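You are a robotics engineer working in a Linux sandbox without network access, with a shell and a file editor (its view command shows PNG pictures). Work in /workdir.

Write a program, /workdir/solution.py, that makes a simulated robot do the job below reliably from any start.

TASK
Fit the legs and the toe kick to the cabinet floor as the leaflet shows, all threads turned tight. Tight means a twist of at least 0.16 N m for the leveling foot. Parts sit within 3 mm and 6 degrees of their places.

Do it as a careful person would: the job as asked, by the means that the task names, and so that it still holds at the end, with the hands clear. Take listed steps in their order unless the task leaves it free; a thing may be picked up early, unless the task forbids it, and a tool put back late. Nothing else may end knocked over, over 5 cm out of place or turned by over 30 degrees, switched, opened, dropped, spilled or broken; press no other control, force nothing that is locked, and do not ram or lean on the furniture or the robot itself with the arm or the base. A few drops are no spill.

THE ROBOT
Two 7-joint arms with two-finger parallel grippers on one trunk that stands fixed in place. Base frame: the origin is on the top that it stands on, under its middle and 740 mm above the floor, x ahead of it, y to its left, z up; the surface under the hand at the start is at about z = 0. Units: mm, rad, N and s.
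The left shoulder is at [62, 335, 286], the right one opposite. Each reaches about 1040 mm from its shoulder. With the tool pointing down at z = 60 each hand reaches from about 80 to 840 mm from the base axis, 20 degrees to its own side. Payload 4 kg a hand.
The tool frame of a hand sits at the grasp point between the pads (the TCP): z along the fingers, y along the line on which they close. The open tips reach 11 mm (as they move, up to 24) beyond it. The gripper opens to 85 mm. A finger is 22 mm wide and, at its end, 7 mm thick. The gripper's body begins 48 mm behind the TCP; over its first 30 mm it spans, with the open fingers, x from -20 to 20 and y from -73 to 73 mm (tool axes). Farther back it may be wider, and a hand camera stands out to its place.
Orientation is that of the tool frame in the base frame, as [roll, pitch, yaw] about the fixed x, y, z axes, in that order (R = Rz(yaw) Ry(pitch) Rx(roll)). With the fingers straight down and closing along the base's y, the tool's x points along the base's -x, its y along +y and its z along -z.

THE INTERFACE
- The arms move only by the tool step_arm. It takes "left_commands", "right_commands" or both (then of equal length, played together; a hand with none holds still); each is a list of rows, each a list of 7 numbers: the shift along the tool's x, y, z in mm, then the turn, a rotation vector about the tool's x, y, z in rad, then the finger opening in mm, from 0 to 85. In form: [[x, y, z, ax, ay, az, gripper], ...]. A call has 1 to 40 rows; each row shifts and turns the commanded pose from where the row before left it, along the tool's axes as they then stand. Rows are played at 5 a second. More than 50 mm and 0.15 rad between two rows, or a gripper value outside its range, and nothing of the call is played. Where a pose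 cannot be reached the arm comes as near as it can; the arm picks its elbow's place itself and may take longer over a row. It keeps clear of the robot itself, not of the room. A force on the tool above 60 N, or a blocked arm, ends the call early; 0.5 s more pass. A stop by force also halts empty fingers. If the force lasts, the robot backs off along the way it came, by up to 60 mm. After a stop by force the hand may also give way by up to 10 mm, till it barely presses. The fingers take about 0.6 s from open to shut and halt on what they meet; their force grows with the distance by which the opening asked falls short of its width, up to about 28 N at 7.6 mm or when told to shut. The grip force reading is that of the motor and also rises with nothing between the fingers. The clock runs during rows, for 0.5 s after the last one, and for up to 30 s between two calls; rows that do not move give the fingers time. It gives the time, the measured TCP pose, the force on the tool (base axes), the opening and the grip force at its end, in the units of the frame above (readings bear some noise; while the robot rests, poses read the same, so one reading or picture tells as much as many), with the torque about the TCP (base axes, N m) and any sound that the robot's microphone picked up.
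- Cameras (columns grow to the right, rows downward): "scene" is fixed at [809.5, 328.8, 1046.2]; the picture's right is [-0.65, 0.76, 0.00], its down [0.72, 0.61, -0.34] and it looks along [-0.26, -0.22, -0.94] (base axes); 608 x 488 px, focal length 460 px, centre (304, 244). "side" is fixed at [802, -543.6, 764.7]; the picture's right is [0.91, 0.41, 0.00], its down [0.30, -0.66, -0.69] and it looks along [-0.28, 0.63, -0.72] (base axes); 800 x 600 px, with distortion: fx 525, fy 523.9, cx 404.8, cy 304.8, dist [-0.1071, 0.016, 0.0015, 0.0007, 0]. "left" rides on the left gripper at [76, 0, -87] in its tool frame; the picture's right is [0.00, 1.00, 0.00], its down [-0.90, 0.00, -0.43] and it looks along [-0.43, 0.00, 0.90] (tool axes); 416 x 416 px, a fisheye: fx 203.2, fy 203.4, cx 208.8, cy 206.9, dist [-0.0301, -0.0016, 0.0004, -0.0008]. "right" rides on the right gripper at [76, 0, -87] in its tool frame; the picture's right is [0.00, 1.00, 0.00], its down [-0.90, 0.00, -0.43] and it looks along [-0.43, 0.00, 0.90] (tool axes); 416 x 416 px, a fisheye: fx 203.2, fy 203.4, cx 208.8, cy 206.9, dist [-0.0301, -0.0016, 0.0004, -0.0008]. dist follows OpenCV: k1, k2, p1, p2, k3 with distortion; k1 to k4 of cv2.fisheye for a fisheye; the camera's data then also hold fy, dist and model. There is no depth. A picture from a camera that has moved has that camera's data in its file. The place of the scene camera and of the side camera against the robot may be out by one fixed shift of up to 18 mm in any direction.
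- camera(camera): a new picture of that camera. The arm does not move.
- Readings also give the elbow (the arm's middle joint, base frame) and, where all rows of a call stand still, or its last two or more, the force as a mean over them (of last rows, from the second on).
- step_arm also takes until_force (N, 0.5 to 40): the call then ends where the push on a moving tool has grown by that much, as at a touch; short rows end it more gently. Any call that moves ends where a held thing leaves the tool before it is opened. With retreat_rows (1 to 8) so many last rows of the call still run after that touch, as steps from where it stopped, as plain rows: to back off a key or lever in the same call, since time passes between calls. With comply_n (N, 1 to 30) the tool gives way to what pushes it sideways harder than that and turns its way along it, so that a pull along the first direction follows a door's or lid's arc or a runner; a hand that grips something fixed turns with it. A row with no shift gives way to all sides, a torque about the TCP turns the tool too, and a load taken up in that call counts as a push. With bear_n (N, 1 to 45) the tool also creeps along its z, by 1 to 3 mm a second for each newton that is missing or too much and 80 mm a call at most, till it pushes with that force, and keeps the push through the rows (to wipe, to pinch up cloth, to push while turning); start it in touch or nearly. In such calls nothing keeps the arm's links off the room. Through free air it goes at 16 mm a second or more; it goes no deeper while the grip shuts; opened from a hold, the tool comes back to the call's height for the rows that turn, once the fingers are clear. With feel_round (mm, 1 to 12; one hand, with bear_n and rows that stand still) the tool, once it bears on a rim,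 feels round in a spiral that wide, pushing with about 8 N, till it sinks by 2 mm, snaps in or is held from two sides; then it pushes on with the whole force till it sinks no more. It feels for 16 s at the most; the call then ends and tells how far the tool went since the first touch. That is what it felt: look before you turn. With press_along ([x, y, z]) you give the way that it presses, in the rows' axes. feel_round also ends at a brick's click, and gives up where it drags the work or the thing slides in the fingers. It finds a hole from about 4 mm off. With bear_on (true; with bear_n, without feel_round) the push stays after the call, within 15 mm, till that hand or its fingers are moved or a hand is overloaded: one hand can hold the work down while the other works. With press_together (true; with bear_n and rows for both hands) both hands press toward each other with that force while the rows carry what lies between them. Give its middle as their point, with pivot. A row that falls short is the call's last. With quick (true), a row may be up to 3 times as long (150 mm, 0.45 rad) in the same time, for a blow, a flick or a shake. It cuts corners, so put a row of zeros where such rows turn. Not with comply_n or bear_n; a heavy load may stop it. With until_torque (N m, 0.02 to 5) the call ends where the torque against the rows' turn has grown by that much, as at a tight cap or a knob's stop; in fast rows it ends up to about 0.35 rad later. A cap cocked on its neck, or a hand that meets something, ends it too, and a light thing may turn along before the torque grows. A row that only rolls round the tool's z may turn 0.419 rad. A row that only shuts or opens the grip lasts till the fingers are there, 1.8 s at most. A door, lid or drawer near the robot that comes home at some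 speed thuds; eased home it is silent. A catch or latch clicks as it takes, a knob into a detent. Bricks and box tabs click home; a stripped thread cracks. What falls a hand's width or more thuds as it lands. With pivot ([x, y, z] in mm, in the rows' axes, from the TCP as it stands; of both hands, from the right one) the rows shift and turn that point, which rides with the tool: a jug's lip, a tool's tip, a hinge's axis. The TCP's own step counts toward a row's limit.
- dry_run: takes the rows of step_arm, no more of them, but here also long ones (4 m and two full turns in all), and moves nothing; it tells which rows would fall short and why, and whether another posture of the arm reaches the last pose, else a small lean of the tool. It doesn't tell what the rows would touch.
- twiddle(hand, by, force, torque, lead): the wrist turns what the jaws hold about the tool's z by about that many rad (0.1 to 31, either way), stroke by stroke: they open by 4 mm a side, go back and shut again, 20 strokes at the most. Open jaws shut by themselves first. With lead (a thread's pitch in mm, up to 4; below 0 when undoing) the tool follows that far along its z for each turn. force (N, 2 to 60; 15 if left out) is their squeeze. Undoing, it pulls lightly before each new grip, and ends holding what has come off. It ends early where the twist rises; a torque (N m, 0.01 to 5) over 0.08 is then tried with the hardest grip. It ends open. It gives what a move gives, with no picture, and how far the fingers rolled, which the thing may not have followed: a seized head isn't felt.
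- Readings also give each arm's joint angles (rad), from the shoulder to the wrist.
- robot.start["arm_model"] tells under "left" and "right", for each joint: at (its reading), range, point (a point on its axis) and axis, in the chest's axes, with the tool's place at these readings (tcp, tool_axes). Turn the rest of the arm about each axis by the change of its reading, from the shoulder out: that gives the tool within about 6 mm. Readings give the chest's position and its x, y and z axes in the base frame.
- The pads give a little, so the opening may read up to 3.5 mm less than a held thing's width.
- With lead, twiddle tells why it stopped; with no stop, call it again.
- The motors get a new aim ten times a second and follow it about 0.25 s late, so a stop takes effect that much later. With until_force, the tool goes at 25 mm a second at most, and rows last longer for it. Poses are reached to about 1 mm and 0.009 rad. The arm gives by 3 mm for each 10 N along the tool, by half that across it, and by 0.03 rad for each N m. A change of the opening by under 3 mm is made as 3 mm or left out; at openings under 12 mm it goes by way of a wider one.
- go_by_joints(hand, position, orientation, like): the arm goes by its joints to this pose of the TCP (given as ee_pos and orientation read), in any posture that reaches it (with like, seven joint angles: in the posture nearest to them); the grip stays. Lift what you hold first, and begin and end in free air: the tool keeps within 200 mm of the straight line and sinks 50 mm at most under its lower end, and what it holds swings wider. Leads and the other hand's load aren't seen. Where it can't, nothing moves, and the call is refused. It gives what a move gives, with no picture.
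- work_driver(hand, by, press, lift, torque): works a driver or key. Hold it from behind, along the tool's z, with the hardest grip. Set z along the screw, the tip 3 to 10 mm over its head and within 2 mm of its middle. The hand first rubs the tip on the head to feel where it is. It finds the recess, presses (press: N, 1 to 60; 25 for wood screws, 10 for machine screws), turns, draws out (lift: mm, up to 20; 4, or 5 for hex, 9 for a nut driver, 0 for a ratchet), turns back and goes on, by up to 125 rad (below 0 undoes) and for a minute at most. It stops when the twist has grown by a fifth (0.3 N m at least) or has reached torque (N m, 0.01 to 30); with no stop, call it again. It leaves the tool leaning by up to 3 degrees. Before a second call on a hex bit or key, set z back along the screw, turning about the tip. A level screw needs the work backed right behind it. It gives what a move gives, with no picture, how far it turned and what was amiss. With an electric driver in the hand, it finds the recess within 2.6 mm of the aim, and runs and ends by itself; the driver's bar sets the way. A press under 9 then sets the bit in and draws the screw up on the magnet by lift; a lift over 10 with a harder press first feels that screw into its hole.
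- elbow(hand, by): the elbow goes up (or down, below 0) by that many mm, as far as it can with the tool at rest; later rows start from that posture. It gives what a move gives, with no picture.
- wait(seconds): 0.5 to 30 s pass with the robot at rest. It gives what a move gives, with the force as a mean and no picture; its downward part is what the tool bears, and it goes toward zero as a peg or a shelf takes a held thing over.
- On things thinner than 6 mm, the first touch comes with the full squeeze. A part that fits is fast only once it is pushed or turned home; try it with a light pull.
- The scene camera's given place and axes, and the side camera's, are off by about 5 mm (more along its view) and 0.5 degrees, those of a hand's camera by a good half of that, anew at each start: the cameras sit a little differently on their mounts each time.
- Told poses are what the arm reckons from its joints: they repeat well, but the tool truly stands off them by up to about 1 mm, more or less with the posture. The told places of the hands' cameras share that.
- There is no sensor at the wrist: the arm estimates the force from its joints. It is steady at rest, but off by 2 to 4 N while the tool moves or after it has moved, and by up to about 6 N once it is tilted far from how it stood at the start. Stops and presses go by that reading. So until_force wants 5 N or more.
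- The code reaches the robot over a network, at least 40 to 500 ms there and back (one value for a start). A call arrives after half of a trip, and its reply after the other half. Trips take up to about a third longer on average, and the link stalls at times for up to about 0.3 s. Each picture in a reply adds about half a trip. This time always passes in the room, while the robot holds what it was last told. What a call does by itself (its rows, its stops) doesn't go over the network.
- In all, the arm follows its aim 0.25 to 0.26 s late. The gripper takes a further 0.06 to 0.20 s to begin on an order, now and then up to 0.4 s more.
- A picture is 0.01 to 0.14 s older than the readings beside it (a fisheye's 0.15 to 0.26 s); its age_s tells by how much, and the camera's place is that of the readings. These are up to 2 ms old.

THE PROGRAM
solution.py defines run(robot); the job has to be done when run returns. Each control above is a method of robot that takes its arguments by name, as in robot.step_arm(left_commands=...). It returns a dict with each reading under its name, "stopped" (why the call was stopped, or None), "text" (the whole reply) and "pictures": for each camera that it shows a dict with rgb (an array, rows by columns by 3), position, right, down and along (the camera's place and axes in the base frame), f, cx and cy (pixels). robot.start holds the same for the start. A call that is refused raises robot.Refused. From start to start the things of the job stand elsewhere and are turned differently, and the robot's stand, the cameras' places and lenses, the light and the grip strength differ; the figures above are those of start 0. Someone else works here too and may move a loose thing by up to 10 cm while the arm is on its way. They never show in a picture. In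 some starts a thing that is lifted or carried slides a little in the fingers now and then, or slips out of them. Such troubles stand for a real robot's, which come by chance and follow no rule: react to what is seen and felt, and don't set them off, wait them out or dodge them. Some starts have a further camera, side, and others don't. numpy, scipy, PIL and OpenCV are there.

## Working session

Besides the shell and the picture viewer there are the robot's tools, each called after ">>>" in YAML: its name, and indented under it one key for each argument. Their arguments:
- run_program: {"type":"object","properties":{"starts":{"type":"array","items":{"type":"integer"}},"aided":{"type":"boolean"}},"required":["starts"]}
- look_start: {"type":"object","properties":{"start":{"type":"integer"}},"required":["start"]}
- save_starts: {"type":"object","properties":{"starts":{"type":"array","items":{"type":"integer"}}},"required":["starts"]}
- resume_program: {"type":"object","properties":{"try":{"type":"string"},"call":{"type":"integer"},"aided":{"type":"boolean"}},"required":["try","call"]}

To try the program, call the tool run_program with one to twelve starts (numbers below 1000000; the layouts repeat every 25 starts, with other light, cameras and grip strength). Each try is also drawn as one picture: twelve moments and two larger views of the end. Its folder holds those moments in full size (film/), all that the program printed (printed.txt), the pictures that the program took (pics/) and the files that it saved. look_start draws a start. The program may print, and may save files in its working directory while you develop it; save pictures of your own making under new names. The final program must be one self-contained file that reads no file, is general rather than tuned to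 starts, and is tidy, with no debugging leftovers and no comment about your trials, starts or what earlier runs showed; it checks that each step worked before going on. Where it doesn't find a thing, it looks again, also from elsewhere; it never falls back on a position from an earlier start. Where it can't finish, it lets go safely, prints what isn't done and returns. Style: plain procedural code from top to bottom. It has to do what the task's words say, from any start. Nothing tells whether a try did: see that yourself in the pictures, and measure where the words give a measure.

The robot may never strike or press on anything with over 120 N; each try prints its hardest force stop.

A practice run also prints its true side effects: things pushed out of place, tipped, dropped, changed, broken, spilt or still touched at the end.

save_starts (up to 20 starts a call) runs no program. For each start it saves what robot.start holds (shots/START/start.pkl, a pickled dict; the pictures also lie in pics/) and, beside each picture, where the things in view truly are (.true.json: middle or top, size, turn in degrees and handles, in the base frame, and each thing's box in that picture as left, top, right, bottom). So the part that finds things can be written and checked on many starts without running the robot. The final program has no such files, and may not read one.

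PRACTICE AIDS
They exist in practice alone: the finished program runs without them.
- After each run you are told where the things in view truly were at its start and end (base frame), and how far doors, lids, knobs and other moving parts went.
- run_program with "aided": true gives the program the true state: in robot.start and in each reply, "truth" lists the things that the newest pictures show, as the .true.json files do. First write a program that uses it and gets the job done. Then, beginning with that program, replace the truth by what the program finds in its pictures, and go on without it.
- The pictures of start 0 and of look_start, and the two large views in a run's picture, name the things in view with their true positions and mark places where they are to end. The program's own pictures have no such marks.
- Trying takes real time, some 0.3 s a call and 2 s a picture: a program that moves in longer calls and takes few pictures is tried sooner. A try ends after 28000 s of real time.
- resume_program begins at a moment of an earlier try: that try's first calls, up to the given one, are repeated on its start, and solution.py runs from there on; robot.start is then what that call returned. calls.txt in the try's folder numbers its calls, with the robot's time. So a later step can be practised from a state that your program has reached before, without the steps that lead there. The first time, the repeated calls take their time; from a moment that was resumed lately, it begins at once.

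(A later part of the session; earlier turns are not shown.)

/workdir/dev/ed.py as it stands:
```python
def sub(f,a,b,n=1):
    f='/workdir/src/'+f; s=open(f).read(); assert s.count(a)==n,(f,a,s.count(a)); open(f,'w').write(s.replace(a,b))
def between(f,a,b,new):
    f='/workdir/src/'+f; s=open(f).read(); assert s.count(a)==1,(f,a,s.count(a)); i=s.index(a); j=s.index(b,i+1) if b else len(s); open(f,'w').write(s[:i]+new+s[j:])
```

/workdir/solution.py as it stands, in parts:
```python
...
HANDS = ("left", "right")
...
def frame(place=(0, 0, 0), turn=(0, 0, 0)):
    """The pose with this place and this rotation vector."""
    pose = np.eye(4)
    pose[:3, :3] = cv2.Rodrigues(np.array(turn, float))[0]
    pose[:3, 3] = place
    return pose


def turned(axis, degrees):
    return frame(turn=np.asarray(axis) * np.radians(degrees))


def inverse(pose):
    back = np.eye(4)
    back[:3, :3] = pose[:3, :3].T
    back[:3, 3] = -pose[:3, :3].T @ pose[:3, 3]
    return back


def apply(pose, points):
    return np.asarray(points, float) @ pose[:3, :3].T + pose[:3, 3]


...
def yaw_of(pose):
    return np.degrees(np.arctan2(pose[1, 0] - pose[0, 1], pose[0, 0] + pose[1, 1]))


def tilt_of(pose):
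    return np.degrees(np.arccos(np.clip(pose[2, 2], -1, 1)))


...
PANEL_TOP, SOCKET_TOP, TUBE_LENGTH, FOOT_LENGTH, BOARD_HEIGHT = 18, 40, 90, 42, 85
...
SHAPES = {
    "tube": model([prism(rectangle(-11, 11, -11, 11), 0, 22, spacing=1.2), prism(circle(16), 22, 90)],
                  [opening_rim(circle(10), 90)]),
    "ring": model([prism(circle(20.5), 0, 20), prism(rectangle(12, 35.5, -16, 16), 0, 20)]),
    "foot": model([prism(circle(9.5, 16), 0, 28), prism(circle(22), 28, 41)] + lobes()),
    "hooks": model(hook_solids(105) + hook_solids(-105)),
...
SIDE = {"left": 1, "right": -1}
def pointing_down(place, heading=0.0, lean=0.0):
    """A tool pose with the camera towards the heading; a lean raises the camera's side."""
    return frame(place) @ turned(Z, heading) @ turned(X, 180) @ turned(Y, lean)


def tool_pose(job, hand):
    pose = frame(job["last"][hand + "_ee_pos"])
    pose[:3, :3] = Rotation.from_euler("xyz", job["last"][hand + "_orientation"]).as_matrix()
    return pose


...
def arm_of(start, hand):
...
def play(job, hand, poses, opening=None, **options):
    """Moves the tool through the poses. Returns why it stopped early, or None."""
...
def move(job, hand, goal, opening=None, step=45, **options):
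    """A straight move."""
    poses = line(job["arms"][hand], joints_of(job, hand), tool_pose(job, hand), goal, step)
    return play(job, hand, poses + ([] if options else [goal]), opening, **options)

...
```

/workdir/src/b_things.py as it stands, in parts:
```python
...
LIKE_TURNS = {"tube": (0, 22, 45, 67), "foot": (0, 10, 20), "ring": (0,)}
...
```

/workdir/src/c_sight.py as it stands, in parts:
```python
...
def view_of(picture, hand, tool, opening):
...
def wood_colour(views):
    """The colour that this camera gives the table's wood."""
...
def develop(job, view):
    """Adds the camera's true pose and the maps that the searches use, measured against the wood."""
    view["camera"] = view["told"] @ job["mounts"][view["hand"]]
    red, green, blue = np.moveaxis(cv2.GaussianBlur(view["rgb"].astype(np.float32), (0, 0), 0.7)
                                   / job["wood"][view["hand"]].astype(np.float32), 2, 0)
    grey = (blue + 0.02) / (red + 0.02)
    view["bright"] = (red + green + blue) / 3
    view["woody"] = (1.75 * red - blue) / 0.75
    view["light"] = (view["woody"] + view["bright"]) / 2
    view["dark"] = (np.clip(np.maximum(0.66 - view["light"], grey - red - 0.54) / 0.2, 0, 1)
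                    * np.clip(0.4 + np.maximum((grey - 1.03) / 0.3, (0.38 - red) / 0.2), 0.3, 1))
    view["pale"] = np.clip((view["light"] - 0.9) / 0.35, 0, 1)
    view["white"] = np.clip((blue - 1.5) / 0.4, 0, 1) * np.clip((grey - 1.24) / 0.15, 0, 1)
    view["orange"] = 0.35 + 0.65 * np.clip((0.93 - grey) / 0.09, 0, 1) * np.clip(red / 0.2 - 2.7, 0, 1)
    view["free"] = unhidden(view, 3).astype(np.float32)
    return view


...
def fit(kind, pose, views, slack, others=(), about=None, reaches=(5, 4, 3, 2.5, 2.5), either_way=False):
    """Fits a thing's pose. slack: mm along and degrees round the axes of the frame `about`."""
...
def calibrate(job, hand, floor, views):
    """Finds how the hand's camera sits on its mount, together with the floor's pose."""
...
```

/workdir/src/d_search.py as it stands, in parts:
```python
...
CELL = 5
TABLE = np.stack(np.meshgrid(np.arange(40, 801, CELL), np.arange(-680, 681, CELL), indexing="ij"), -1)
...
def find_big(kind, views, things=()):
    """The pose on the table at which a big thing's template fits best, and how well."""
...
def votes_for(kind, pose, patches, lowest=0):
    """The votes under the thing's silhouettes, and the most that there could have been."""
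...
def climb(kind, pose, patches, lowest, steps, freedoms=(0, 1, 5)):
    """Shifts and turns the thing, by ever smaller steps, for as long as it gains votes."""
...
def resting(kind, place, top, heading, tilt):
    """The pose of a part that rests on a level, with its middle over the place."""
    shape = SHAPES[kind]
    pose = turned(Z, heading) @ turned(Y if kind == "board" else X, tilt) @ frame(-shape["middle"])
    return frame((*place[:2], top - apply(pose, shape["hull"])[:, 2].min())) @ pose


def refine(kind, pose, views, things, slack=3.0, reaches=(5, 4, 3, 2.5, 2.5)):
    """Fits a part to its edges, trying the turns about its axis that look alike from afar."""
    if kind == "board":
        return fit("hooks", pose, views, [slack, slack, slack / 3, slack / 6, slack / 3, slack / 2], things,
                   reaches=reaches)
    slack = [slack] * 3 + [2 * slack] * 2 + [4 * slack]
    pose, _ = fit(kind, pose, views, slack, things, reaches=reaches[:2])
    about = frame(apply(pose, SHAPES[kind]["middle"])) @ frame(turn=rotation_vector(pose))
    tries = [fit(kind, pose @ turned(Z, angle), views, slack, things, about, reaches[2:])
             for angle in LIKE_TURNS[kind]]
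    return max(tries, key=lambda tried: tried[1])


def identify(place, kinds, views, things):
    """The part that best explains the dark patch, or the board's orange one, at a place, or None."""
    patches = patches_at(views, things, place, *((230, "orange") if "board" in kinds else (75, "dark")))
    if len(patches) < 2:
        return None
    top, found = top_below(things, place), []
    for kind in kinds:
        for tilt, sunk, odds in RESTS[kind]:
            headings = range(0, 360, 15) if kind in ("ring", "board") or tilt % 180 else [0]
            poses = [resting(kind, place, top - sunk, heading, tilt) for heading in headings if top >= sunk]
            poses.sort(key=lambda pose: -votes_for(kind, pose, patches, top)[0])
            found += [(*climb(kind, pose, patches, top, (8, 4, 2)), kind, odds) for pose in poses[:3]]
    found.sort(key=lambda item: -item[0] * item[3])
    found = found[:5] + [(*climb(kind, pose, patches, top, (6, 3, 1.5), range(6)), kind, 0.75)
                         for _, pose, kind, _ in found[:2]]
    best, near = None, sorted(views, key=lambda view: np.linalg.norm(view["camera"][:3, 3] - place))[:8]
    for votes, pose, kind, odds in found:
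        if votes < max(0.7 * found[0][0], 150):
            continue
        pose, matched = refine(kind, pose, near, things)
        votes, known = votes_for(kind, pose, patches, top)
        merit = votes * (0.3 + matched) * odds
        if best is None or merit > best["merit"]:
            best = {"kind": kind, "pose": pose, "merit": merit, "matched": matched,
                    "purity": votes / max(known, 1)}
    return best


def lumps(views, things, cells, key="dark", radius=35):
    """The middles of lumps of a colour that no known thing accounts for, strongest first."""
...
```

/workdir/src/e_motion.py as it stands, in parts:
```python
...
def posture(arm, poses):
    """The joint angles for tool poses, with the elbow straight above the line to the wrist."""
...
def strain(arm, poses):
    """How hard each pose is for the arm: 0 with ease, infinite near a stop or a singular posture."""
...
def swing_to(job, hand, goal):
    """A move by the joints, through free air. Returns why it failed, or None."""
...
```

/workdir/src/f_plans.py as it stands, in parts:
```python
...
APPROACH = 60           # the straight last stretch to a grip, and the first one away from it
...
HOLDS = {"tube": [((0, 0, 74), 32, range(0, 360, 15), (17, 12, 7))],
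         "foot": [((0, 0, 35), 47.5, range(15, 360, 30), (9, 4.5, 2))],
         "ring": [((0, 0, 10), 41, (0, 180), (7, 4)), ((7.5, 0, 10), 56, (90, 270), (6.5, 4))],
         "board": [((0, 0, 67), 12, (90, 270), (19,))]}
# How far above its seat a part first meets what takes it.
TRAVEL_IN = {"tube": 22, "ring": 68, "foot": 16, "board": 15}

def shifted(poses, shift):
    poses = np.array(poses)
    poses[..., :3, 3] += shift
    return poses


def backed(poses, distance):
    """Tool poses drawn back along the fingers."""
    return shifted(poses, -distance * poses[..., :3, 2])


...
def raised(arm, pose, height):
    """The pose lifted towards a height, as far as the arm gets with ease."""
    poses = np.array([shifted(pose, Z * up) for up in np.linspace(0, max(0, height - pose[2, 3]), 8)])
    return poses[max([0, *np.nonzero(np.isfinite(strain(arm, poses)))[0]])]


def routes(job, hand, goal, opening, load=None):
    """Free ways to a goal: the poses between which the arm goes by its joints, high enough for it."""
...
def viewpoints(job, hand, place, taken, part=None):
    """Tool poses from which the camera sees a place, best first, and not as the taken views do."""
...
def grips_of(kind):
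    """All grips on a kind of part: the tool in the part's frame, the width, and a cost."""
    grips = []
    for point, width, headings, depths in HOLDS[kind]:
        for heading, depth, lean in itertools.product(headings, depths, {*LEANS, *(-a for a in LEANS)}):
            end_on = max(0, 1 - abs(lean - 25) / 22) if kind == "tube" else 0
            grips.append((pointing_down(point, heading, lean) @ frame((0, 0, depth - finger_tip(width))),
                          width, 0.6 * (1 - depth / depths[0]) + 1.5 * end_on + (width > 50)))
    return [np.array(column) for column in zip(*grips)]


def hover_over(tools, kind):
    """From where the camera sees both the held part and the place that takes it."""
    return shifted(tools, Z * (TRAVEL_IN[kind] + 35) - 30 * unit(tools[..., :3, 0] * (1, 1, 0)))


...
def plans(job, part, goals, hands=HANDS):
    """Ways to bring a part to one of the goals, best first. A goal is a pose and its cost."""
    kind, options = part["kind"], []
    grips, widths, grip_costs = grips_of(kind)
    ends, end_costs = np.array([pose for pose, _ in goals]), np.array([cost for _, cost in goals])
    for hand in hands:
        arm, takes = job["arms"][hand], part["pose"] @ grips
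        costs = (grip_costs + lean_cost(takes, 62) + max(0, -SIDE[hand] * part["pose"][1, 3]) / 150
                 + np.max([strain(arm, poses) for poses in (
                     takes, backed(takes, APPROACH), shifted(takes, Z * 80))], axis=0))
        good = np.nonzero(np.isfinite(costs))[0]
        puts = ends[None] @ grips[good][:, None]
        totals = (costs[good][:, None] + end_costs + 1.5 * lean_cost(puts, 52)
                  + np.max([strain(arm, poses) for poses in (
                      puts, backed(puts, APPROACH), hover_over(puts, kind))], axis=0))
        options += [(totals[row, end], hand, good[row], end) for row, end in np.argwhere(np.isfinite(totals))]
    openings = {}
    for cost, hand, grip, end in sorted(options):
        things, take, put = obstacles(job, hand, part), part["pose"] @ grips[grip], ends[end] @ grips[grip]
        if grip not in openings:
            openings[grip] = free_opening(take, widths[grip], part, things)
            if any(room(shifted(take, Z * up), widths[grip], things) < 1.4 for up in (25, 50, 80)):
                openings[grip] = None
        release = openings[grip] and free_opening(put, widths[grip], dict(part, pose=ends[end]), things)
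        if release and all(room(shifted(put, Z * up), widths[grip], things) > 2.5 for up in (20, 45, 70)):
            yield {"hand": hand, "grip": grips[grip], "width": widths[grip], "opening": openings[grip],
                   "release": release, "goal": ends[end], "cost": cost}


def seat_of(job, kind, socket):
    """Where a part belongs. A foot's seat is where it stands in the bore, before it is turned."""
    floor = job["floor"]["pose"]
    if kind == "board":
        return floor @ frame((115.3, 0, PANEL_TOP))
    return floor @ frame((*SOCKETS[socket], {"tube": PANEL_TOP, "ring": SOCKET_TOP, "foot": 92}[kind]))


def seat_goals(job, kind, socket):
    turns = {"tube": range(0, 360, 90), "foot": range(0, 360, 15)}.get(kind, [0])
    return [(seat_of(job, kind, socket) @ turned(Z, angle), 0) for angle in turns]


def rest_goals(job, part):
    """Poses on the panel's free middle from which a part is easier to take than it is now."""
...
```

```bash
cd /workdir/dev; python3 - <<'E'
from ed import *
sub('f_plans.py','''         "foot": [((0, 0, 35), 47.5, range(15, 360, 30), (9, 4.5, 2))],
''','''         "foot": [((0, 0, 35), 47.5, range(15, 360, 30), (9, 4.5, 2)),
                  ((0, 0, 13), 19, range(15, 360, 30), (9, 5))],
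''')
sub('f_plans.py','"foot": 16, "board": 15}','"foot": 16, "board": 100}')
sub('f_plans.py','part["pose"][1, 3]) / 150','part["pose"][1, 3]) / 80')
sub('f_plans.py','''    for point, width, headings, depths in HOLDS[kind]:
''','''    for rank, (point, width, headings, depths) in enumerate(HOLDS[kind]):
''')
sub('f_plans.py','1.5 * end_on + (width > 50)))','1.5 * end_on + rank))')
between('d_search.py','    found.sort(key=lambda item: -item[0] * item[3])','    best, near = None','''    found.sort(key=lambda item: -item[0] * item[3])
    found = [item for rank, item in enumerate(found) if not any(
        item[2] == other[2] and np.abs((item[1] - other[1])[:3, 2 * (item[2] in ("tube", "foot")):]
                                       * np.r_[[20] * (3 - 2 * (item[2] in ("tube", "foot"))), 1]).max() < 5
        for other in found[:rank])]
    found = found[:6] + [(*climb(kind, pose, patches, top, (6, 3, 1.5), range(6)), kind, 0.75)
                         for _, pose, kind, _ in found[:2]]
''')
between('d_search.py','    found = [item for rank','    found = found[:6]','''    found = [item for rank, item in enumerate(found)
             if not any(item[2] == other[2] and alike(item[2], item[1], other[1]) for other in found[:rank])]
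''')
sub('d_search.py','def identify(','''def alike(kind, first, second, limit=5):
    """Whether two poses put a part in the same place, whatever a round one's turn about its axis."""
    marks = [(0, 0, 0), (0, 0, 30)] + [(30, 0, 0)] * (kind in ("ring", "board"))
    return np.linalg.norm(apply(first, marks) - apply(second, marks), axis=1).max() < limit


def identify(''')
between('d_search.py','            headings = range(0, 360, 15)','    found.sort(','''            headings = range(0, 360, 10) if kind in ("ring", "board") or tilt % 180 else [0]
            poses = [resting(kind, place, top - sunk, heading, tilt) for heading in headings if top >= sunk]
            for first in range(0, len(poses), 6):
                pose = max(poses[first:first + 6], key=lambda pose: votes_for(kind, pose, patches[:5], top)[0])
                found.append((*climb(kind, pose, patches, top, (8, 4, 2)), kind, odds))
''')
sub('c_sight.py','(0.38 - red) / 0.2','(0.34 - red) / 0.2')
between('d_search.py','def refine(','def alike(','''def refine(kind, pose, views, things, slack=(3, 3, 3, 6, 6, 12), about=None, reaches=(5, 4, 3, 2.5, 2.5)):
    """Fits a part to its edges, trying the turns about its axis that look alike from afar."""
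    if kind == "board":
        return fit("hooks", pose, views, np.minimum(slack, (9, 9, 9, 1, 1, 1.5)), things, about, reaches)
    pose, _ = fit(kind, pose, views, slack, things, about, reaches[:2])
    tries = [(*fit(kind, pose @ turned(Z, angle), views, slack, things, about, reaches[2:]), angle)
             for angle in LIKE_TURNS[kind]]
    return max(tries, key=lambda tried: tried[1] + 0.02 * (tried[2] == 0))[:2]


''')
E
cat > ../src/g_looks.py <<'E'


# ---------------------------------------------------------------- getting about and looking

NEEDED = {"tube": 4, "ring": 2, "foot": 4, "board": 1}
# Place and heading of the left hand for the pictures of the table; the right one mirrors them.
SURVEY = [(590, 480, 270, 90), (380, 430, 230, 100), (440, 290, 270, 90), (620, 290, 270, 90),
          (590, 120, 270, 90), (400, 130, 270, 90), (350, -10, 270, 90), (540, -20, 270, 90),
          (390, 210, 270, -90), (560, 440, 270, -90)]
# The same, from the floor's middle, for the pictures that tell how the camera sits.
FLOOR_VIEWS = [(0, 100, 190, -90), (0, -10, 130, -90), (-60, 0, 130, 0), (0, 10, 130, 90), (-80, 60, 200, 0)]


def others(job, *left_out):
    return [thing for thing in job["things"] if not any(thing is out for out in left_out)]


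def middle_of(part):
    return apply(part["pose"], SHAPES[part["kind"]]["middle"])


def missing_kinds(job):
    return [kind for kind, count in NEEDED.items() if sum(t["kind"] == kind for t in job["things"]) < count]


def look(job, hand):
    picture = job["robot"].camera(camera=hand)["pictures"][hand]
    view = view_of(picture, hand, tool_pose(job, hand), job["last"][hand + "_grip_width"])
    return develop(job, view) if hand in job["wood"] else view


def set_fingers(job, hand, opening):
    return play(job, hand, [tool_pose(job, hand)], opening)


def travel(job, hand, goal, opening=None, load=None):
    """Takes the tool to a goal on a free way. Returns why it failed, or None."""
    opening = job["opening"][hand] if opening is None else opening
    widest = job["last"][hand + "_grip_width"] if load else max(opening, job["opening"][hand])
    stop = "no free way"
    for refusals in range(3):
        corners = next(itertools.islice(routes(job, hand, goal, widest, load), refusals, None), None)
        if corners is None:
            break
        stop = None
        if corners[0][2, 3] > tool_pose(job, hand)[2, 3] + 3:
            stop = move(job, hand, corners[0], opening)
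        elif opening != job["opening"][hand]:
            stop = set_fingers(job, hand, opening)
        for corner in corners[1:]:
            stop = stop or swing_to(job, hand, corner)
        if corners[-1][2, 3] > goal[2, 3] + 1:
            stop = stop or move(job, hand, goal)
        if not (stop or "").startswith("refused"):
            break
    if not stop and np.linalg.norm((tool_pose(job, hand) - goal)[:3, 3]) > 8:
        stop = "fell short"
    return stop


def park(job, hand):
    """Takes the hand up and to its own side, out of the other's way."""
    goal = pointing_down((480, SIDE[hand] * 420, 290))
    if np.abs(tool_pose(job, hand) - goal).max() > 10 and travel(job, hand, goal, 85):
        move(job, hand, raised(job["arms"][hand], tool_pose(job, hand), 290))
        swing_to(job, hand, goal)


def work_with(job, hand):
    park(job, HANDS[1 - HANDS.index(hand)])


def tour(job, hand, stations, origin=(0, 0, 0), load=None):
    """Pictures from a list of places and headings, as far as the hand gets to them."""
    poses = [pointing_down(np.add(origin, (x, SIDE[hand] * y, z)), SIDE[hand] * heading)
             for x, y, z, heading in stations]
    return [look(job, hand) for pose in poses
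            if np.isfinite(strain(job["arms"][hand], pose)) and not travel(job, hand, pose, load=load)]


def look_at(job, hand, place, views, part=None):
    """Adds to the views one of the place from a new side."""
    for pose in itertools.islice(viewpoints(job, hand, np.array(place), views, part), 3):
        if not travel(job, hand, pose):
            return views + [look(job, hand)]
    return views


def shift_floor(job, pose):
    """Gives the floor a new pose; what is fitted to it goes along."""
    change = pose @ inverse(job["floor"]["pose"])
    for thing in job["things"]:
        if thing is job["floor"] or "socket" in thing:
            thing["pose"] = change @ thing["pose"]


def check_floor(job, views):
    """Updates the floor's pose from close views. False if it is not where it was."""
    pose, matched = fit("sockets", job["floor"]["pose"], views, (3, 3, 0.01, 0.01, 0.01, 1),
                        others(job, job["floor"]), reaches=(7, 5, 3, 2.5, 2.5))
    if matched > 0.35:
        shift_floor(job, pose)
    return matched > 0.35


def find_floor(job, views):
    pose, quality = find_big("floor", views, others(job, job["floor"]))
    if quality > 0.5:
        shift_floor(job, pose)
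    return quality > 0.5


def find_parts(job, views, cells):
    """Adds the missing parts that the views show over these cells of the table, and returns them."""
    added = []
    for group, key, radius in ((["board"], "orange", 200), (["tube", "ring", "foot"], "dark", 35)):
        for place in lumps(views, job["things"], cells, key, radius) if set(group) & {*missing_kinds(job)} else []:
            kinds = [kind for kind in missing_kinds(job) if kind in group]
            if kinds and all(np.linalg.norm(middle_of(part) - place) > 25 for part in added):
                part = identify(place, kinds, views, job["things"])
                if part and part["purity"] > 0.3 and (part["matched"] > 0.3 or key == "orange"):
                    added.append(part)
                    job["things"].append(part)
    return added


def calibrate_cameras(job, views):
    """Measures the cameras' colours and how they sit. False if the floor is not to be seen."""
    for hand in HANDS:
        job["wood"][hand] = wood_colour([view for view in views if view["hand"] == hand])
    if not find_floor(job, [develop(job, view) for view in views]):
        return False
    for hand in HANDS[::-1]:
        work_with(job, hand)
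        close = tour(job, hand, FLOOR_VIEWS, job["floor"]["pose"][:3, 3])
        own = close + [develop(job, view) for view in views if view["hand"] == hand]
        mount = job["mounts"][hand]
        if calibrate(job, hand, job["floor"]["pose"], own)[1] < 0.45:
            job["mounts"][hand] = mount
            return False
    return True


def survey(job):
    """Looks over the whole table and finds everything anew that is not fitted."""
    views = []
    for hand in HANDS:
        work_with(job, hand)
        views += tour(job, hand, SURVEY)
    if len(views) < 6:
        return
    job["calibrated"] = job["calibrated"] or calibrate_cameras(job, views)
    job["things"] = [thing for thing in job["things"]
                     if thing["kind"] in ("arm base", "floor") or "socket" in thing]
    if not find_floor(job, [develop(job, view) for view in views]):
        return
    for kind in ("rack", "stand", "leaflet"):
        pose, quality = find_big(kind, views, job["things"])
        if quality > 0.25:
            job["things"].append({"kind": kind, "pose": pose})
    find_parts(job, views, TABLE)


def search_near(job, hand, part, views=()):
    """Forgets where a part was, and looks for it round that place."""
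    job["things"], place, views = others(job, part), middle_of(part), list(views)
    for _ in range(4 - len(views)):
        views = look_at(job, hand, (*place[:2], 70), views)
    first = np.clip((place[:2] - TABLE[0, 0]) // CELL - 40, 0, None).astype(int)
    cells = TABLE[first[0]:first[0] + 81, first[1]:first[1] + 81]
    for found in find_parts(job, views, cells) if views and cells.size else []:
        found["failures"] = part.get("failures", 0)
        if np.linalg.norm((middle_of(found) - place)[:2]) < 25 and found["kind"] != "board":
            found["seen by"] = hand


def inspect(job, hand, part):
    """Measures a loose part from close by, or finds where it has gone."""
    work_with(job, hand)
    views = []
    for end in (1, -1):
        place = apply(part["pose"], (-16, 105 * end, 52)) if part["kind"] == "board" else middle_of(part)
        views = look_at(job, hand, place, views, part)
    pose, matched = refine(part["kind"], part["pose"], views, others(job, part)) if views else (None, 0)
    if matched > (0.45 if part["kind"] == "board" else 0.6):
        part["pose"], part["seen by"] = pose, hand
    else:
        search_near(job, hand, part, views)
E
cat > ../src/h_job.py <<'E'


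# ---------------------------------------------------------------- handling the parts

def settle(job, hand, goal):
    """A straight move that is corrected till the tool stands where it should."""
    for _ in range(3):
        stop = move(job, hand, goal, step=15)
        if stop or np.linalg.norm((tool_pose(job, hand) - goal)[:3, 3]) < 0.5:
            return stop
    return None


def holds(job, plan):
    return abs(job["last"][plan["hand"] + "_grip_width"] - plan["width"] + 0.5) < 4


def pose_in_hand(job, hand, part):
    part["pose"] = tool_pose(job, hand) @ part["held"]
    return part["pose"]


def let_go(job, hand, opening):
    set_fingers(job, hand, opening)
    return move(job, hand, backed(tool_pose(job, hand), APPROACH), step=15)


def take(job, part, plan):
    """Grips a part and lifts it. False if the hand does not hold it afterwards."""
    hand, kind = plan["hand"], part["kind"]
    if travel(job, hand, backed(part["pose"] @ plan["grip"], APPROACH), plan["opening"]):
        return False
    pose, matched = fit("hooks" if kind == "board" else kind, part["pose"], [look(job, hand)],
                        (1.5, 1.5, 0.3, 0.5, 0.5, 0.3 if kind == "board" else 2), others(job, part))
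    if matched < 0.35 and kind != "board":
        return False
    tool = pose @ plan["grip"]
    if move(job, hand, backed(tool, 35), step=15) or move(job, hand, tool, step=4, until_force=12):
        move(job, hand, backed(tool, APPROACH), step=15)
        return False
    if np.linalg.norm((tool_pose(job, hand) - tool)[:3, 3]) > 1:
        move(job, hand, tool)
    part["held"] = inverse(tool_pose(job, hand)) @ pose
    set_fingers(job, hand, 0)
    if not holds(job, plan):
        let_go(job, hand, plan["opening"])
        return False
    move(job, hand, shifted(tool, Z * 80), step=12)
    pose_in_hand(job, hand, part)
    return holds(job, plan)


def measure_in_hand(job, hand, part, view):
    """Updates how the part sits between the fingers."""
    between_pads = view["tool"] @ frame((0, 0, 10))
    for slack, reaches in (((1.5, 0.7, 1.5, 0.7, 1.5, 3), (4, 4, 3, 2.5, 2.5)),
                           ((5, 0.7, 8, 0.7, 10, 5), (14, 8, 5, 3, 2.5))):
        pose, matched = refine(part["kind"], pose_in_hand(job, hand, part), [view], others(job, part),
                               slack, between_pads, reaches)
        if matched > 0.55:
            part["held"] = inverse(view["tool"]) @ pose
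            return True
    return False


def fitted(job, kind, socket):
    return next((part for part in job["things"] if part["kind"] == kind and part.get("socket") == socket), None)


def sight_target(job, part, plan, goal):
    """Carries the part over its goal (floor's frame) and measures both. False if that fails."""
    hand = plan["hand"]
    for _ in range(2):
        hover = hover_over(job["floor"]["pose"] @ goal @ inverse(part["held"]), part["kind"])
        if travel(job, hand, hover, load=part) or not holds(job, plan):
            return None
        view = look(job, hand)
        measure_in_hand(job, hand, part, view)
        pose_in_hand(job, hand, part)
        if check_floor(job, [view]):
            return view
        find_floor(job, tour(job, hand, SURVEY[4:9], load=part) or [view])
    return None


def lower(job, hand, part, pose, step, force):
    """Lowers the held part towards a pose, till it touches. Returns how far short of it it stays."""
    move(job, hand, pose @ inverse(part["held"]), step=step, until_force=force)
    return pose_in_hand(job, hand, part)[2, 3] - pose[2, 3]


def feel_in(job, hand, width):
    tool = tool_pose(job, hand)
    return play(job, hand, [tool] * 10, bear_n=10, feel_round=width, press_along=(-tool[2, :3]).tolist())


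def push_in(job, hand, part, mouth, seat):
    """Leads the held part into the mouth of its place, and down to its seat. True if it gets there."""
    if settle(job, hand, shifted(mouth, Z * 5) @ inverse(part["held"])):
        return False
    if lower(job, hand, part, shifted(mouth, -Z * 7), 2, 6) > 3.5:
        feel_in(job, hand, 3)
    if pose_in_hand(job, hand, part)[2, 3] > mouth[2, 3] - 2.5:
        return False
    felt = (part["pose"] - mouth)[:3, 3] * (0.5, 0.5, 0)
    for _ in range(2):
        if part["pose"][2, 3] > seat[2, 3] + 12:
            lower(job, hand, part, shifted(seat, felt + Z * 9), 4, 9)
        if lower(job, hand, part, shifted(seat, felt - Z * 3), 2, 9) < 5:
            return True
    return False


def insert(job, part, plan, socket):
    """Fits the held tube, ring or foot. False if it is not seated; the hand may still hold it."""
    hand, kind = plan["hand"], part["kind"]
    goal = inverse(job["floor"]["pose"]) @ plan["goal"]
    for twist in (0, 0, 3, -3):
        view = sight_target(job, part, plan, goal)
        if view is None:
            return False
        seat = job["floor"]["pose"] @ goal
        if kind != "ring":
            period = 90 if kind == "tube" else 1
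            seat = seat @ turned(Z, period * round(yaw_of(inverse(seat) @ part["pose"]) / period))
        seat = seat @ turned(Z, twist)
        mouth = shifted(seat, Z * TRAVEL_IN[kind])
        if kind != "tube":
            tube = fitted(job, "tube", socket)
            tube["pose"] = fit("tube", tube["pose"], [view], (0.5, 0.5, 0.3, 1.5, 1.5, 0.01), others(job, tube),
                               frame(apply(tube["pose"], (0, 0, 11))), (7, 5, 3, 2.5, 2.5))[0]
            mouth[:2, 3] = apply(tube["pose"], (0, 0, TUBE_LENGTH))[:2]
            seat[:2, 3] = apply(tube["pose"], (0, 0, seat[2, 3] - PANEL_TOP))[:2]
        if push_in(job, hand, part, mouth, seat) and holds(job, plan):
            part["pose"], part["socket"] = seat, socket
            let_go(job, hand, plan["release"])
            return True
        if not holds(job, plan):
            return False
        move(job, hand, shifted(tool_pose(job, hand), Z * (mouth[2, 3] + 25 - part["pose"][2, 3])), step=6)
    return False


def confirm(job, hand, part, seat):
    """Whether a part that was let go is seen in its seat; looks from elsewhere in doubt."""
    views = [look(job, hand)]
    for _ in range(3):
        check_floor(job, views)
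        pose, matched = fit("hooks" if part["kind"] == "board" else part["kind"], part["pose"], views,
                            (1.5, 1.5, 2, 1.5, 1.5, 4), others(job, part))
        wanted = seat(job)
        if matched > 0.4 and np.linalg.norm((pose - wanted)[:3, 3]) < 3 and tilt_of(pose) < 5:
            part["pose"] = pose
            return True
        views = look_at(job, hand, middle_of(part), views, part)
    return False


def lay_down(job, part, plan, goal):
    """Sets the held part down on the panel."""
    hand, goal = plan["hand"], inverse(job["floor"]["pose"]) @ goal
    if sight_target(job, part, plan, goal) is None:
        return False
    goal = job["floor"]["pose"] @ goal
    if not move(job, hand, shifted(goal, Z * 8) @ inverse(part["held"]), step=15):
        lower(job, hand, part, shifted(goal, -Z * 2), 2, 6)
    let_go(job, hand, plan["release"])
    return True


def tighten(job, foot):
    """Screws a foot that stands in its bore tight. True if it ends tight and at its depth."""
    socket = foot["socket"]
    tools = np.array([pointing_down(foot["pose"][:3, 3] + (0, 0, 46), heading) for heading in range(0, 360, 15)])
    costs = {hand: strain(job["arms"][hand], backed(tools, APPROACH))
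             + np.abs(posture(job["arms"][hand], tools)[:, 6]) / 10 for hand in HANDS}
    hand = min(HANDS, key=lambda hand: costs[hand].min() - 0.3 * (hand == foot["seen by"]))
    work_with(job, hand)
    tool = tools[costs[hand].argmin()]
    if travel(job, hand, backed(tool, APPROACH), 70):
        return False
    view = look(job, hand)
    check_floor(job, [view])
    foot["pose"], matched = refine("foot", foot["pose"], [view], others(job, foot), (3, 3, 1, 1, 1, 12))
    if matched < 0.4:
        return False
    tool[:3, 3] = apply(foot["pose"], (0, 0, 35)) + (0, 0, 11)
    if move(job, hand, backed(tool, 25), step=15) or move(job, hand, tool, step=4, until_force=12):
        move(job, hand, backed(tool, APPROACH), step=15)
        return False
    settle(job, hand, tool)
    for _ in range(3):
        job["last"] = job["robot"].twiddle(hand=hand, by=25, force=20, torque=0.25, lead=4)
        tight = "rose to the torque" in job["last"]["text"]
        if tight or job["last"]["stopped"]:
            break
    foot["pose"] = shifted(foot["pose"], Z * (tool_pose(job, hand) - tool)[2, 3])
    let_go(job, hand, 70)
    return confirm(job, hand, foot, lambda job: shifted(seat_of(job, "foot", socket), -Z * 12)) and tight


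def hang_board(job, board, plan):
    return False


# ---------------------------------------------------------------- the job

def choose(job, kind, socket):
    """The loose part that is best taken next, its plan, and whether that plan ends in the seat."""
    parts = [part for part in job["things"] if part["kind"] == kind and "socket" not in part]
    for direct in (True, False):
        options = []
        for part in parts:
            goals = seat_goals(job, kind, socket) if direct else rest_goals(job, part)
            failures = part.get("failures", 0)
            ways = list(itertools.islice(plans(job, part, goals), 1 + 6 * (failures // 2))) if goals else []
            if ways:
                options.append((ways[-1]["cost"] + failures - 0.7 * ("seen by" in part), part, ways[-1]))
        if options:
            return (*min(options, key=lambda option: option[0])[1:], direct)
    return None, None, False


def fit_part(job, kind, socket):
    """One attempt at bringing a part of this kind to its seat."""
    for _ in range(5):
        if kind in missing_kinds(job):
            survey(job)
        part, plan, direct = choose(job, kind, socket)
        if part is None:
            return survey(job)
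        if part.get("seen by") == plan["hand"]:
            break
        inspect(job, plan["hand"], part)
    else:
        return None
    hand = plan["hand"]
    work_with(job, hand)
    if take(job, part, plan):
        if not direct:
            lay_down(job, part, plan, plan["goal"])
        elif hang_board(job, part, plan) if kind == "board" else insert(job, part, plan, socket):
            if confirm(job, hand, part, lambda job: seat_of(job, kind, socket)):
                return None
            del part["socket"]
    part["failures"] = part.get("failures", 0) + 1
    search_near(job, hand, part)
    return None


def open_steps(job):
    """What is still to do, in the leaflet's order; the socket farthest from the parts comes first."""
    steps = []
    for kind, count in NEEDED.items():
        loose = [middle_of(part) for part in job["things"] if part["kind"] == kind and "socket" not in part]
        source = np.mean(loose, axis=0) if loose else np.zeros(3)
        if kind == "foot":
            steps += [("tighten", part["socket"]) for part in job["things"]
                      if part["kind"] == "foot" and "socket" in part and not part.get("tight")]
        steps += sorted([(kind, socket) for socket in range(count) if not fitted(job, kind, socket)],
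                        key=lambda step: -np.linalg.norm(seat_of(job, *step)[:3, 3] - source))
    return steps


def run(robot):
    floor = {"kind": "floor", "pose": frame((0, 0, -1000))}
    job = {"robot": robot, "last": robot.start, "opening": {hand: 85.0 for hand in HANDS},
           "arms": {hand: arm_of(robot.start, hand) for hand in HANDS}, "floor": floor,
           "mounts": {hand: np.eye(4) for hand in HANDS}, "wood": {}, "calibrated": False}
    job["things"] = [floor] + [{"kind": "arm base", "pose": frame(arm["shoulder"] * (1, 1, 0))}
                               for arm in job["arms"].values()]
    for hand in HANDS:
        park(job, hand)
    for _ in range(3):
        if not job["calibrated"]:
            survey(job)
    attempts = {}
    while job["calibrated"] and open_steps(job):
        step = kind, socket = open_steps(job)[0]
        attempts[step] = attempts.get(step, 0) + 1
        if attempts[step] > (1 if kind == "board" else 4):
            break
        if kind == "tighten":
            foot = fitted(job, "foot", socket)
            foot["tight"] = tighten(job, foot)
        else:
            fit_part(job, kind, socket)
    for hand in HANDS:
        park(job, hand)
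    for kind, socket in open_steps(job):
        print("Not done:", kind, socket)
E
cat > wrap.py <<'E'


# ======================================================================== development wrapper
import pickle as _pk, time as _tm, traceback as _tb
np.set_printoptions(precision=2, suppress=True, linewidth=200)
_NM={'cabinet floor':'floor','foot rack':'rack','leg stand':'stand','cabinet leg leaflet':'leaflet','toe kick board':'board','leg tube':'tube','leveling foot':'foot','toe kick ring':'ring'}
_S={'t':0,'truth':None,'depth':0,'n':0,'log':None,'rec':None,'job':None}
def _log(*a):
    _S['log'].write('[%6.1f #%d] '%(_S['t'],_S['n'])+'  '*_S['depth']+' '.join(str(x) for x in a)+'\n'); _S['log'].flush()
def _ps(P): return '(%.1f %.1f %.1f|y%.1f t%.1f)'%(*P[:3,3],yaw_of(P),tilt_of(P))
def _vs_truth(kind,P):
    T=[o for o in (_S['truth'] or []) if _NM[o['name']]=={'sockets':'floor','hooks':'board'}.get(kind,kind)]
    if not T: return ''
    m=apply(P,SHAPES[{'sockets':'floor','hooks':'board'}.get(kind,kind)]['middle']); o=min(T,key=lambda o:np.linalg.norm(m-o['centre'])); per={'tube':90,'foot':30}.get(kind,360)
    return ' err%s dyaw %.1f truetilt %s'%((m-o['centre']).round(1),(yaw_of(P)+90-o['yaw']+per/2)%per-per/2,o.get('tilt'))
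def _fmt(x):
    if isinstance(x,np.ndarray) and x.shape==(4,4): return _ps(x)
    if isinstance(x,dict):
        if 'robot' in x: _S['job']=x; return ''
        if 'grip' in x: return 'plan<%s w%.0f o%.0f cost%.1f lean%.0f>'%(x['hand'],x['width'],x['opening'],x['cost'],180-tilt_of(x['grip']))
        if 'kind' in x: return x['kind']+_ps(x['pose'])+(' m%.2f p%.2f'%(x['matched'],x['purity']) if 'matched' in x else '')
        if 'rgb' in x: return 'view'
    if isinstance(x,(list,tuple)): return '['+' '.join(_fmt(y) for y in x)+']' if len(x)<5 else '[%d]'%len(x)
    if isinstance(x,(float,np.floating)): return '%.2f'%x
    if callable(x): return 'fn'
    return str(x) if not isinstance(x,np.ndarray) or x.size<8 else 'arr'
def _trace(name,enter=True):
    f=globals()[name]
    def g(*a,**k):
        s=' '.join(_fmt(x) for x in a)
        if enter: _log('>',name,s)
        _S['depth']+=1
        try: r=f(*a,**k)
        finally: _S['depth']-=1
        if not enter or r is not None: _log('<',name,'' if enter else s,'=>',_fmt(r))
        return r
    globals()[name]=g
def _tracefit(name):
    f=globals()[name]
    def g(kind,pose,views,*a,**k):
        _S['infit']=_S.get('infit',0)+1
        try: r=f(kind,pose,views,*a,**k)
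        finally: _S['infit']-=1
        if not _S['infit']: _log(name,kind,len(views),_ps(r[0]),'m%.2f'%r[1],'d',(r[0]-pose)[:3,3].round(1),_vs_truth(kind,r[0]))
        return r
    globals()[name]=g
def _traceid():
    f=identify
    def g(place,kinds,*a):
        _S['infit']=_S.get('infit',0)+1
        try: r=f(place,kinds,*a)
        finally: _S['infit']-=1
        _log('identify',place.round(),_fmt(r),_vs_truth(r['kind'],r['pose']) if r else ''); return r
    globals()['identify']=g
for _n in ('survey','search_near','inspect','take','insert','push_in','confirm','lay_down','tighten','hang_board','fit_part','calibrate_cameras'): _trace(_n)
for _n in ('lower','choose','calibrate','find_big'): _trace(_n,False)
_tracefit('fit'); _tracefit('refine'); _traceid()
_travel=travel
def travel(job,hand,goal,*a,**k):
    r=_travel(job,hand,goal,*a,**k)
    if r: _log('TRAVEL FAILED',hand,_ps(goal),r)
    return r
class _Robot:
    def __init__(s,r): s.r=r; s.start=r.start; s.Refused=r.Refused; _pk.dump(r.start,_S['rec'])
    def __getattr__(s,name):
        def call(**k):
            _S['n']+=1
            try: r=getattr(s.r,name)(**k)
            except s.Refused as e:
                _log('REFUSED',name,e); _pk.dump((name,k,str(e)),_S['rec']); raise
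            _pk.dump((name,k,r),_S['rec']); _S['rec'].flush()
            if name=='camera': _S['truth']=r.get('truth')
            t0=_S['t']; _S['t']=r.get('time',_S['t'])
            if name!='camera':
                h=k.get('hand') or ('left' if 'left_commands' in k else 'right')
                extra=[l for l in r['text'].split('\n') if l and not l.startswith(('left_','right_','chest','time','left joints','right joints'))]
                opts={a:b for a,b in k.items() if a in('until_force','feel_round','bear_n','by')}
                if r['stopped'] or extra or 'feel_round' in k or _S.get('verbose'):
                    _log('  *',name,h,opts,'p',np.array(r[h+'_ee_pos']),'F',np.array(r[h+'_force']),'w',r[h+'_grip_width'],'dt%.1f'%(_S['t']-t0),*extra)
            return r
        return call
_run=run
def run(robot):
    _S['log']=open('log.txt','w'); _S['rec']=open('rec.pkl','wb')
    try: _run(_Robot(robot))
    except Exception: _log(_tb.format_exc()); print(_tb.format_exc()[-900:])
    print('time',_S['t'],'calls',_S['n'],'cpu',round(_tm.process_time()))
E
cat > ../mk.sh <<'E'
#!/bin/sh
cd /workdir; cat src/[a-z]_*.py "$@" > solution.py; python3 -m pyflakes solution.py 2>/dev/null | head; python3 -c "import ast;ast.parse(open('/workdir/solution.py').read())"
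E
chmod +x ../mk.sh; ../mk.sh dev/wrap.py; (python3 t4.py 0 1 > /tmp/a.txt &  python3 t4.py 4  > /tmp/b.txt; wait); cat /tmp/a.txt /tmp/b.txt | grep -v 'foot.*t [0-9] 0'
```

```text
start26 floor 0.7 q0.86 rack 2.1 q0.59 stand 1.1 q0.95 leaflet 2.2 q0.83
    board  [385 295  77] [-0.2  2.2 -2.9] t 0 0 dy 0 m 0.47 p 0.45 1.8
    board  [385 295  77] [ -0.8   0.  -15.9] t 6 0 dy 0 m 0.40 p 0.27 1.4
    tube  [ 676 -230   45] [ 0.7 -0.8  0.6] t 0 0 dy 3 m 0.85 p 0.61 2.6
    tube  [ 649 -337   45] [ 0.9 -0.7  0.1] t 0 0 dy 1 m 0.86 p 0.62 2.7
    tube  [ 465 -365   49] [ 0.9 -0.7 -0.4] t 0 0 dy 26 m 0.87 p 0.60 3.5
    foot  [661 210  26] [0.5 1.1 0.1] t 4 4 dy -16 m 0.90 p 0.68 6.3
    tube  [ 329 -394   16] [ 0.1 -0.9 -1.4] t 91 90 dy 6 m 0.85 p 0.72 2.5
    ring  [513 390  44] [-0.4  1.7 -0.5] t 1 0 dy 0 m 0.84 p 0.61 4.5
    ring  [598 390  44] [-0.3  1.8 -0.4] t 1 0 dy 0 m 0.87 p 0.58 3.4
    foot  [320 247  18] [-0.9  2.1 -0.5] t 61 62 dy 29 m 0.69 p 0.72 4.8
start28 floor 1.1 q0.88 rack 1.7 q0.58 stand 1.3 q0.87 leaflet 2.2 q0.66
    board  [385 295  77] [ 0.1  1.6 -1.9] t 0 0 dy 0 m 0.48 p 0.51 1.4
    board  [385 295  77] [ -0.9   0.6 -25.1] t 2 0 dy 0 m 0.30 p 0.32 1.3
    tube  [ 355 -313   45] [ 0.3 -1.3  0.6] t 0 0 dy 1 m 0.79 p 0.56 2.6
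    tube  [ 604 -487   45] [ 1.2 -1.1 -0.1] t 0 0 dy 1 m 0.87 p 0.55 2.1
    tube  [ 653 -328   45] [ 0.5 -0.8  1.6] t 0 0 dy 8 m 0.78 p 0.53 2.6
    tube  [ 465 -365   49] [ 0.5 -1.1  0.3] t 0 0 dy 21 m 0.81 p 0.56 2.4
    foot  [307 337  24] [-1.   1.7 -0.9] t 90 90 dy 0 m 0.68 p 0.60 5.8
    ring  [512 390  44] [ 0.5  1.3 -0.3] t 3 0 dy 0 m 0.75 p 0.52 4.0
    ring  [597 390  44] [0.7 1.5 0.3] t 3 0 dy 0 m 0.74 p 0.53 3.5
start44 floor 1.2 q0.86 rack 1.2 q0.66 stand 0.6 q0.84 leaflet 2.3 q0.43
    board  [385 345  77] [ 1.1  1.7 -1.6] t 0 0 dy 0 m 0.45 p 0.58 1.8
    board  [385 345  77] [ 1.2  1.5 -1.7] t 1 0 dy 0 m 0.45 p 0.33 3.2
    tube  [ 252 -237   45] [ 0.1 -0.3  0.3] t 1 0 dy 0 m 0.78 p 0.49 2.7
    tube  [ 655 -233   45] [ 0.1 -0.2  1.1] t 0 0 dy -4 m 0.75 p 0.50 2.8
    tube  [ 277 -333   45] [-0.4 -0.6  0.9] t 0 0 dy 3 m 0.81 p 0.43 2.9
    foot  [689 380  24] [1.1 1.4 0.3] t 90 90 dy 4 m 0.91 p 0.72 6.4
    tube  [ 465 -315   49] [ 0.3 -0.4  0.3] t 0 0 dy 0 m 0.77 p 0.44 2.8
    foot  [307 286  24] [1.2 0.8 0.1] t 91 90 dy 2 m 0.86 p 0.74 6.4
    ring  [598 440  44] [0.7 1.2 0.1] t 2 0 dy 0 m 0.89 p 0.52 3.8
    ring  [513 440  44] [ 0.6  1.2 -0.1] t 1 0 dy 0 m 0.87 p 0.53 3.5
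```

>>> run_program:
  starts: [25]
  aided: true

```text
start 25: the program ran to its end; ended at 962 s after 286 calls; force stops 0; side effects: lg leg3 on the floor; picture: runs/015_start25/film.png
truly, at the start (base frame, mm): cabinet floor middle [521.0, 7.0, 23.0], turned 94.0 degrees; leg tube middle [360.0, -251.0, 45.0], turned 4.0 degrees; leg tube middle [619.0, -199.0, 45.0], turned 101.0 degrees; leg tube middle [465.0, -315.0, 49.0], turned 90.0 degrees; leg tube middle [644.0, -323.0, 45.0], turned -86.0 degrees; toe kick ring middle [598.0, 440.0, 44.0], turned 90.0 degrees; toe kick ring middle [513.0, 440.0, 44.0], turned 90.0 degrees; toe kick board middle [385.0, 345.0, 77.0], turned 90.0 degrees; leveling foot middle [586.0, 557.0, 21.0], turned -37.0 degrees; leveling foot middle [232.0, 374.0, 21.0], turned 169.0 degrees; leveling foot middle [415.0, 553.0, 21.0], turned -152.0 degrees; leveling foot middle [515.0, 355.0, 27.0], turned 90.0 degrees; leg stand middle [510.0, -270.0, 10.0], turned 90.0 degrees; foot rack middle [500.0, 355.0, 26.0], turned 90.0 degrees; cabinet leg leaflet middle [195.0, 48.0, 133.0], turned 93.0 degrees
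truly, at the end (base frame, mm): cabinet floor middle [521.0, 7.0, 23.0], turned 94.0 degrees; leg tube middle [360.0, -251.0, 45.0], turned 4.0 degrees; leg tube middle [619.0, -199.0, 45.0], turned 101.0 degrees; leg tube middle [465.0, -315.0, 49.0], turned 90.0 degrees; leg tube middle [952.0, -845.0, -724.0], turned -106.0 degrees; toe kick ring middle [598.0, 440.0, 44.0], turned 90.0 degrees; toe kick ring middle [513.0, 440.0, 44.0], turned 90.0 degrees; toe kick board middle [385.0, 345.0, 77.0], turned 90.0 degrees; leveling foot middle [586.0, 557.0, 21.0], turned -37.0 degrees; leveling foot middle [232.0, 374.0, 21.0], turned 169.0 degrees; leveling foot middle [415.0, 553.0, 21.0], turned -152.0 degrees; leveling foot middle [515.0, 355.0, 27.0], turned 90.0 degrees; foot rack middle [500.0, 355.0, 26.0], turned 90.0 degrees; leg stand middle [510.0, -270.0, 10.0], turned 90.0 degrees
Not done: tube 0
Not done: tube 2
Not done: tube 1
Not done: tube 3
Not done: ring 1
Not done: ring 0
Not done: foot 1
Not done: foot 3
Not done: foot 0
Not done: foot 2
Not done: board 0
time 961.8 calls 286 cpu 378
```

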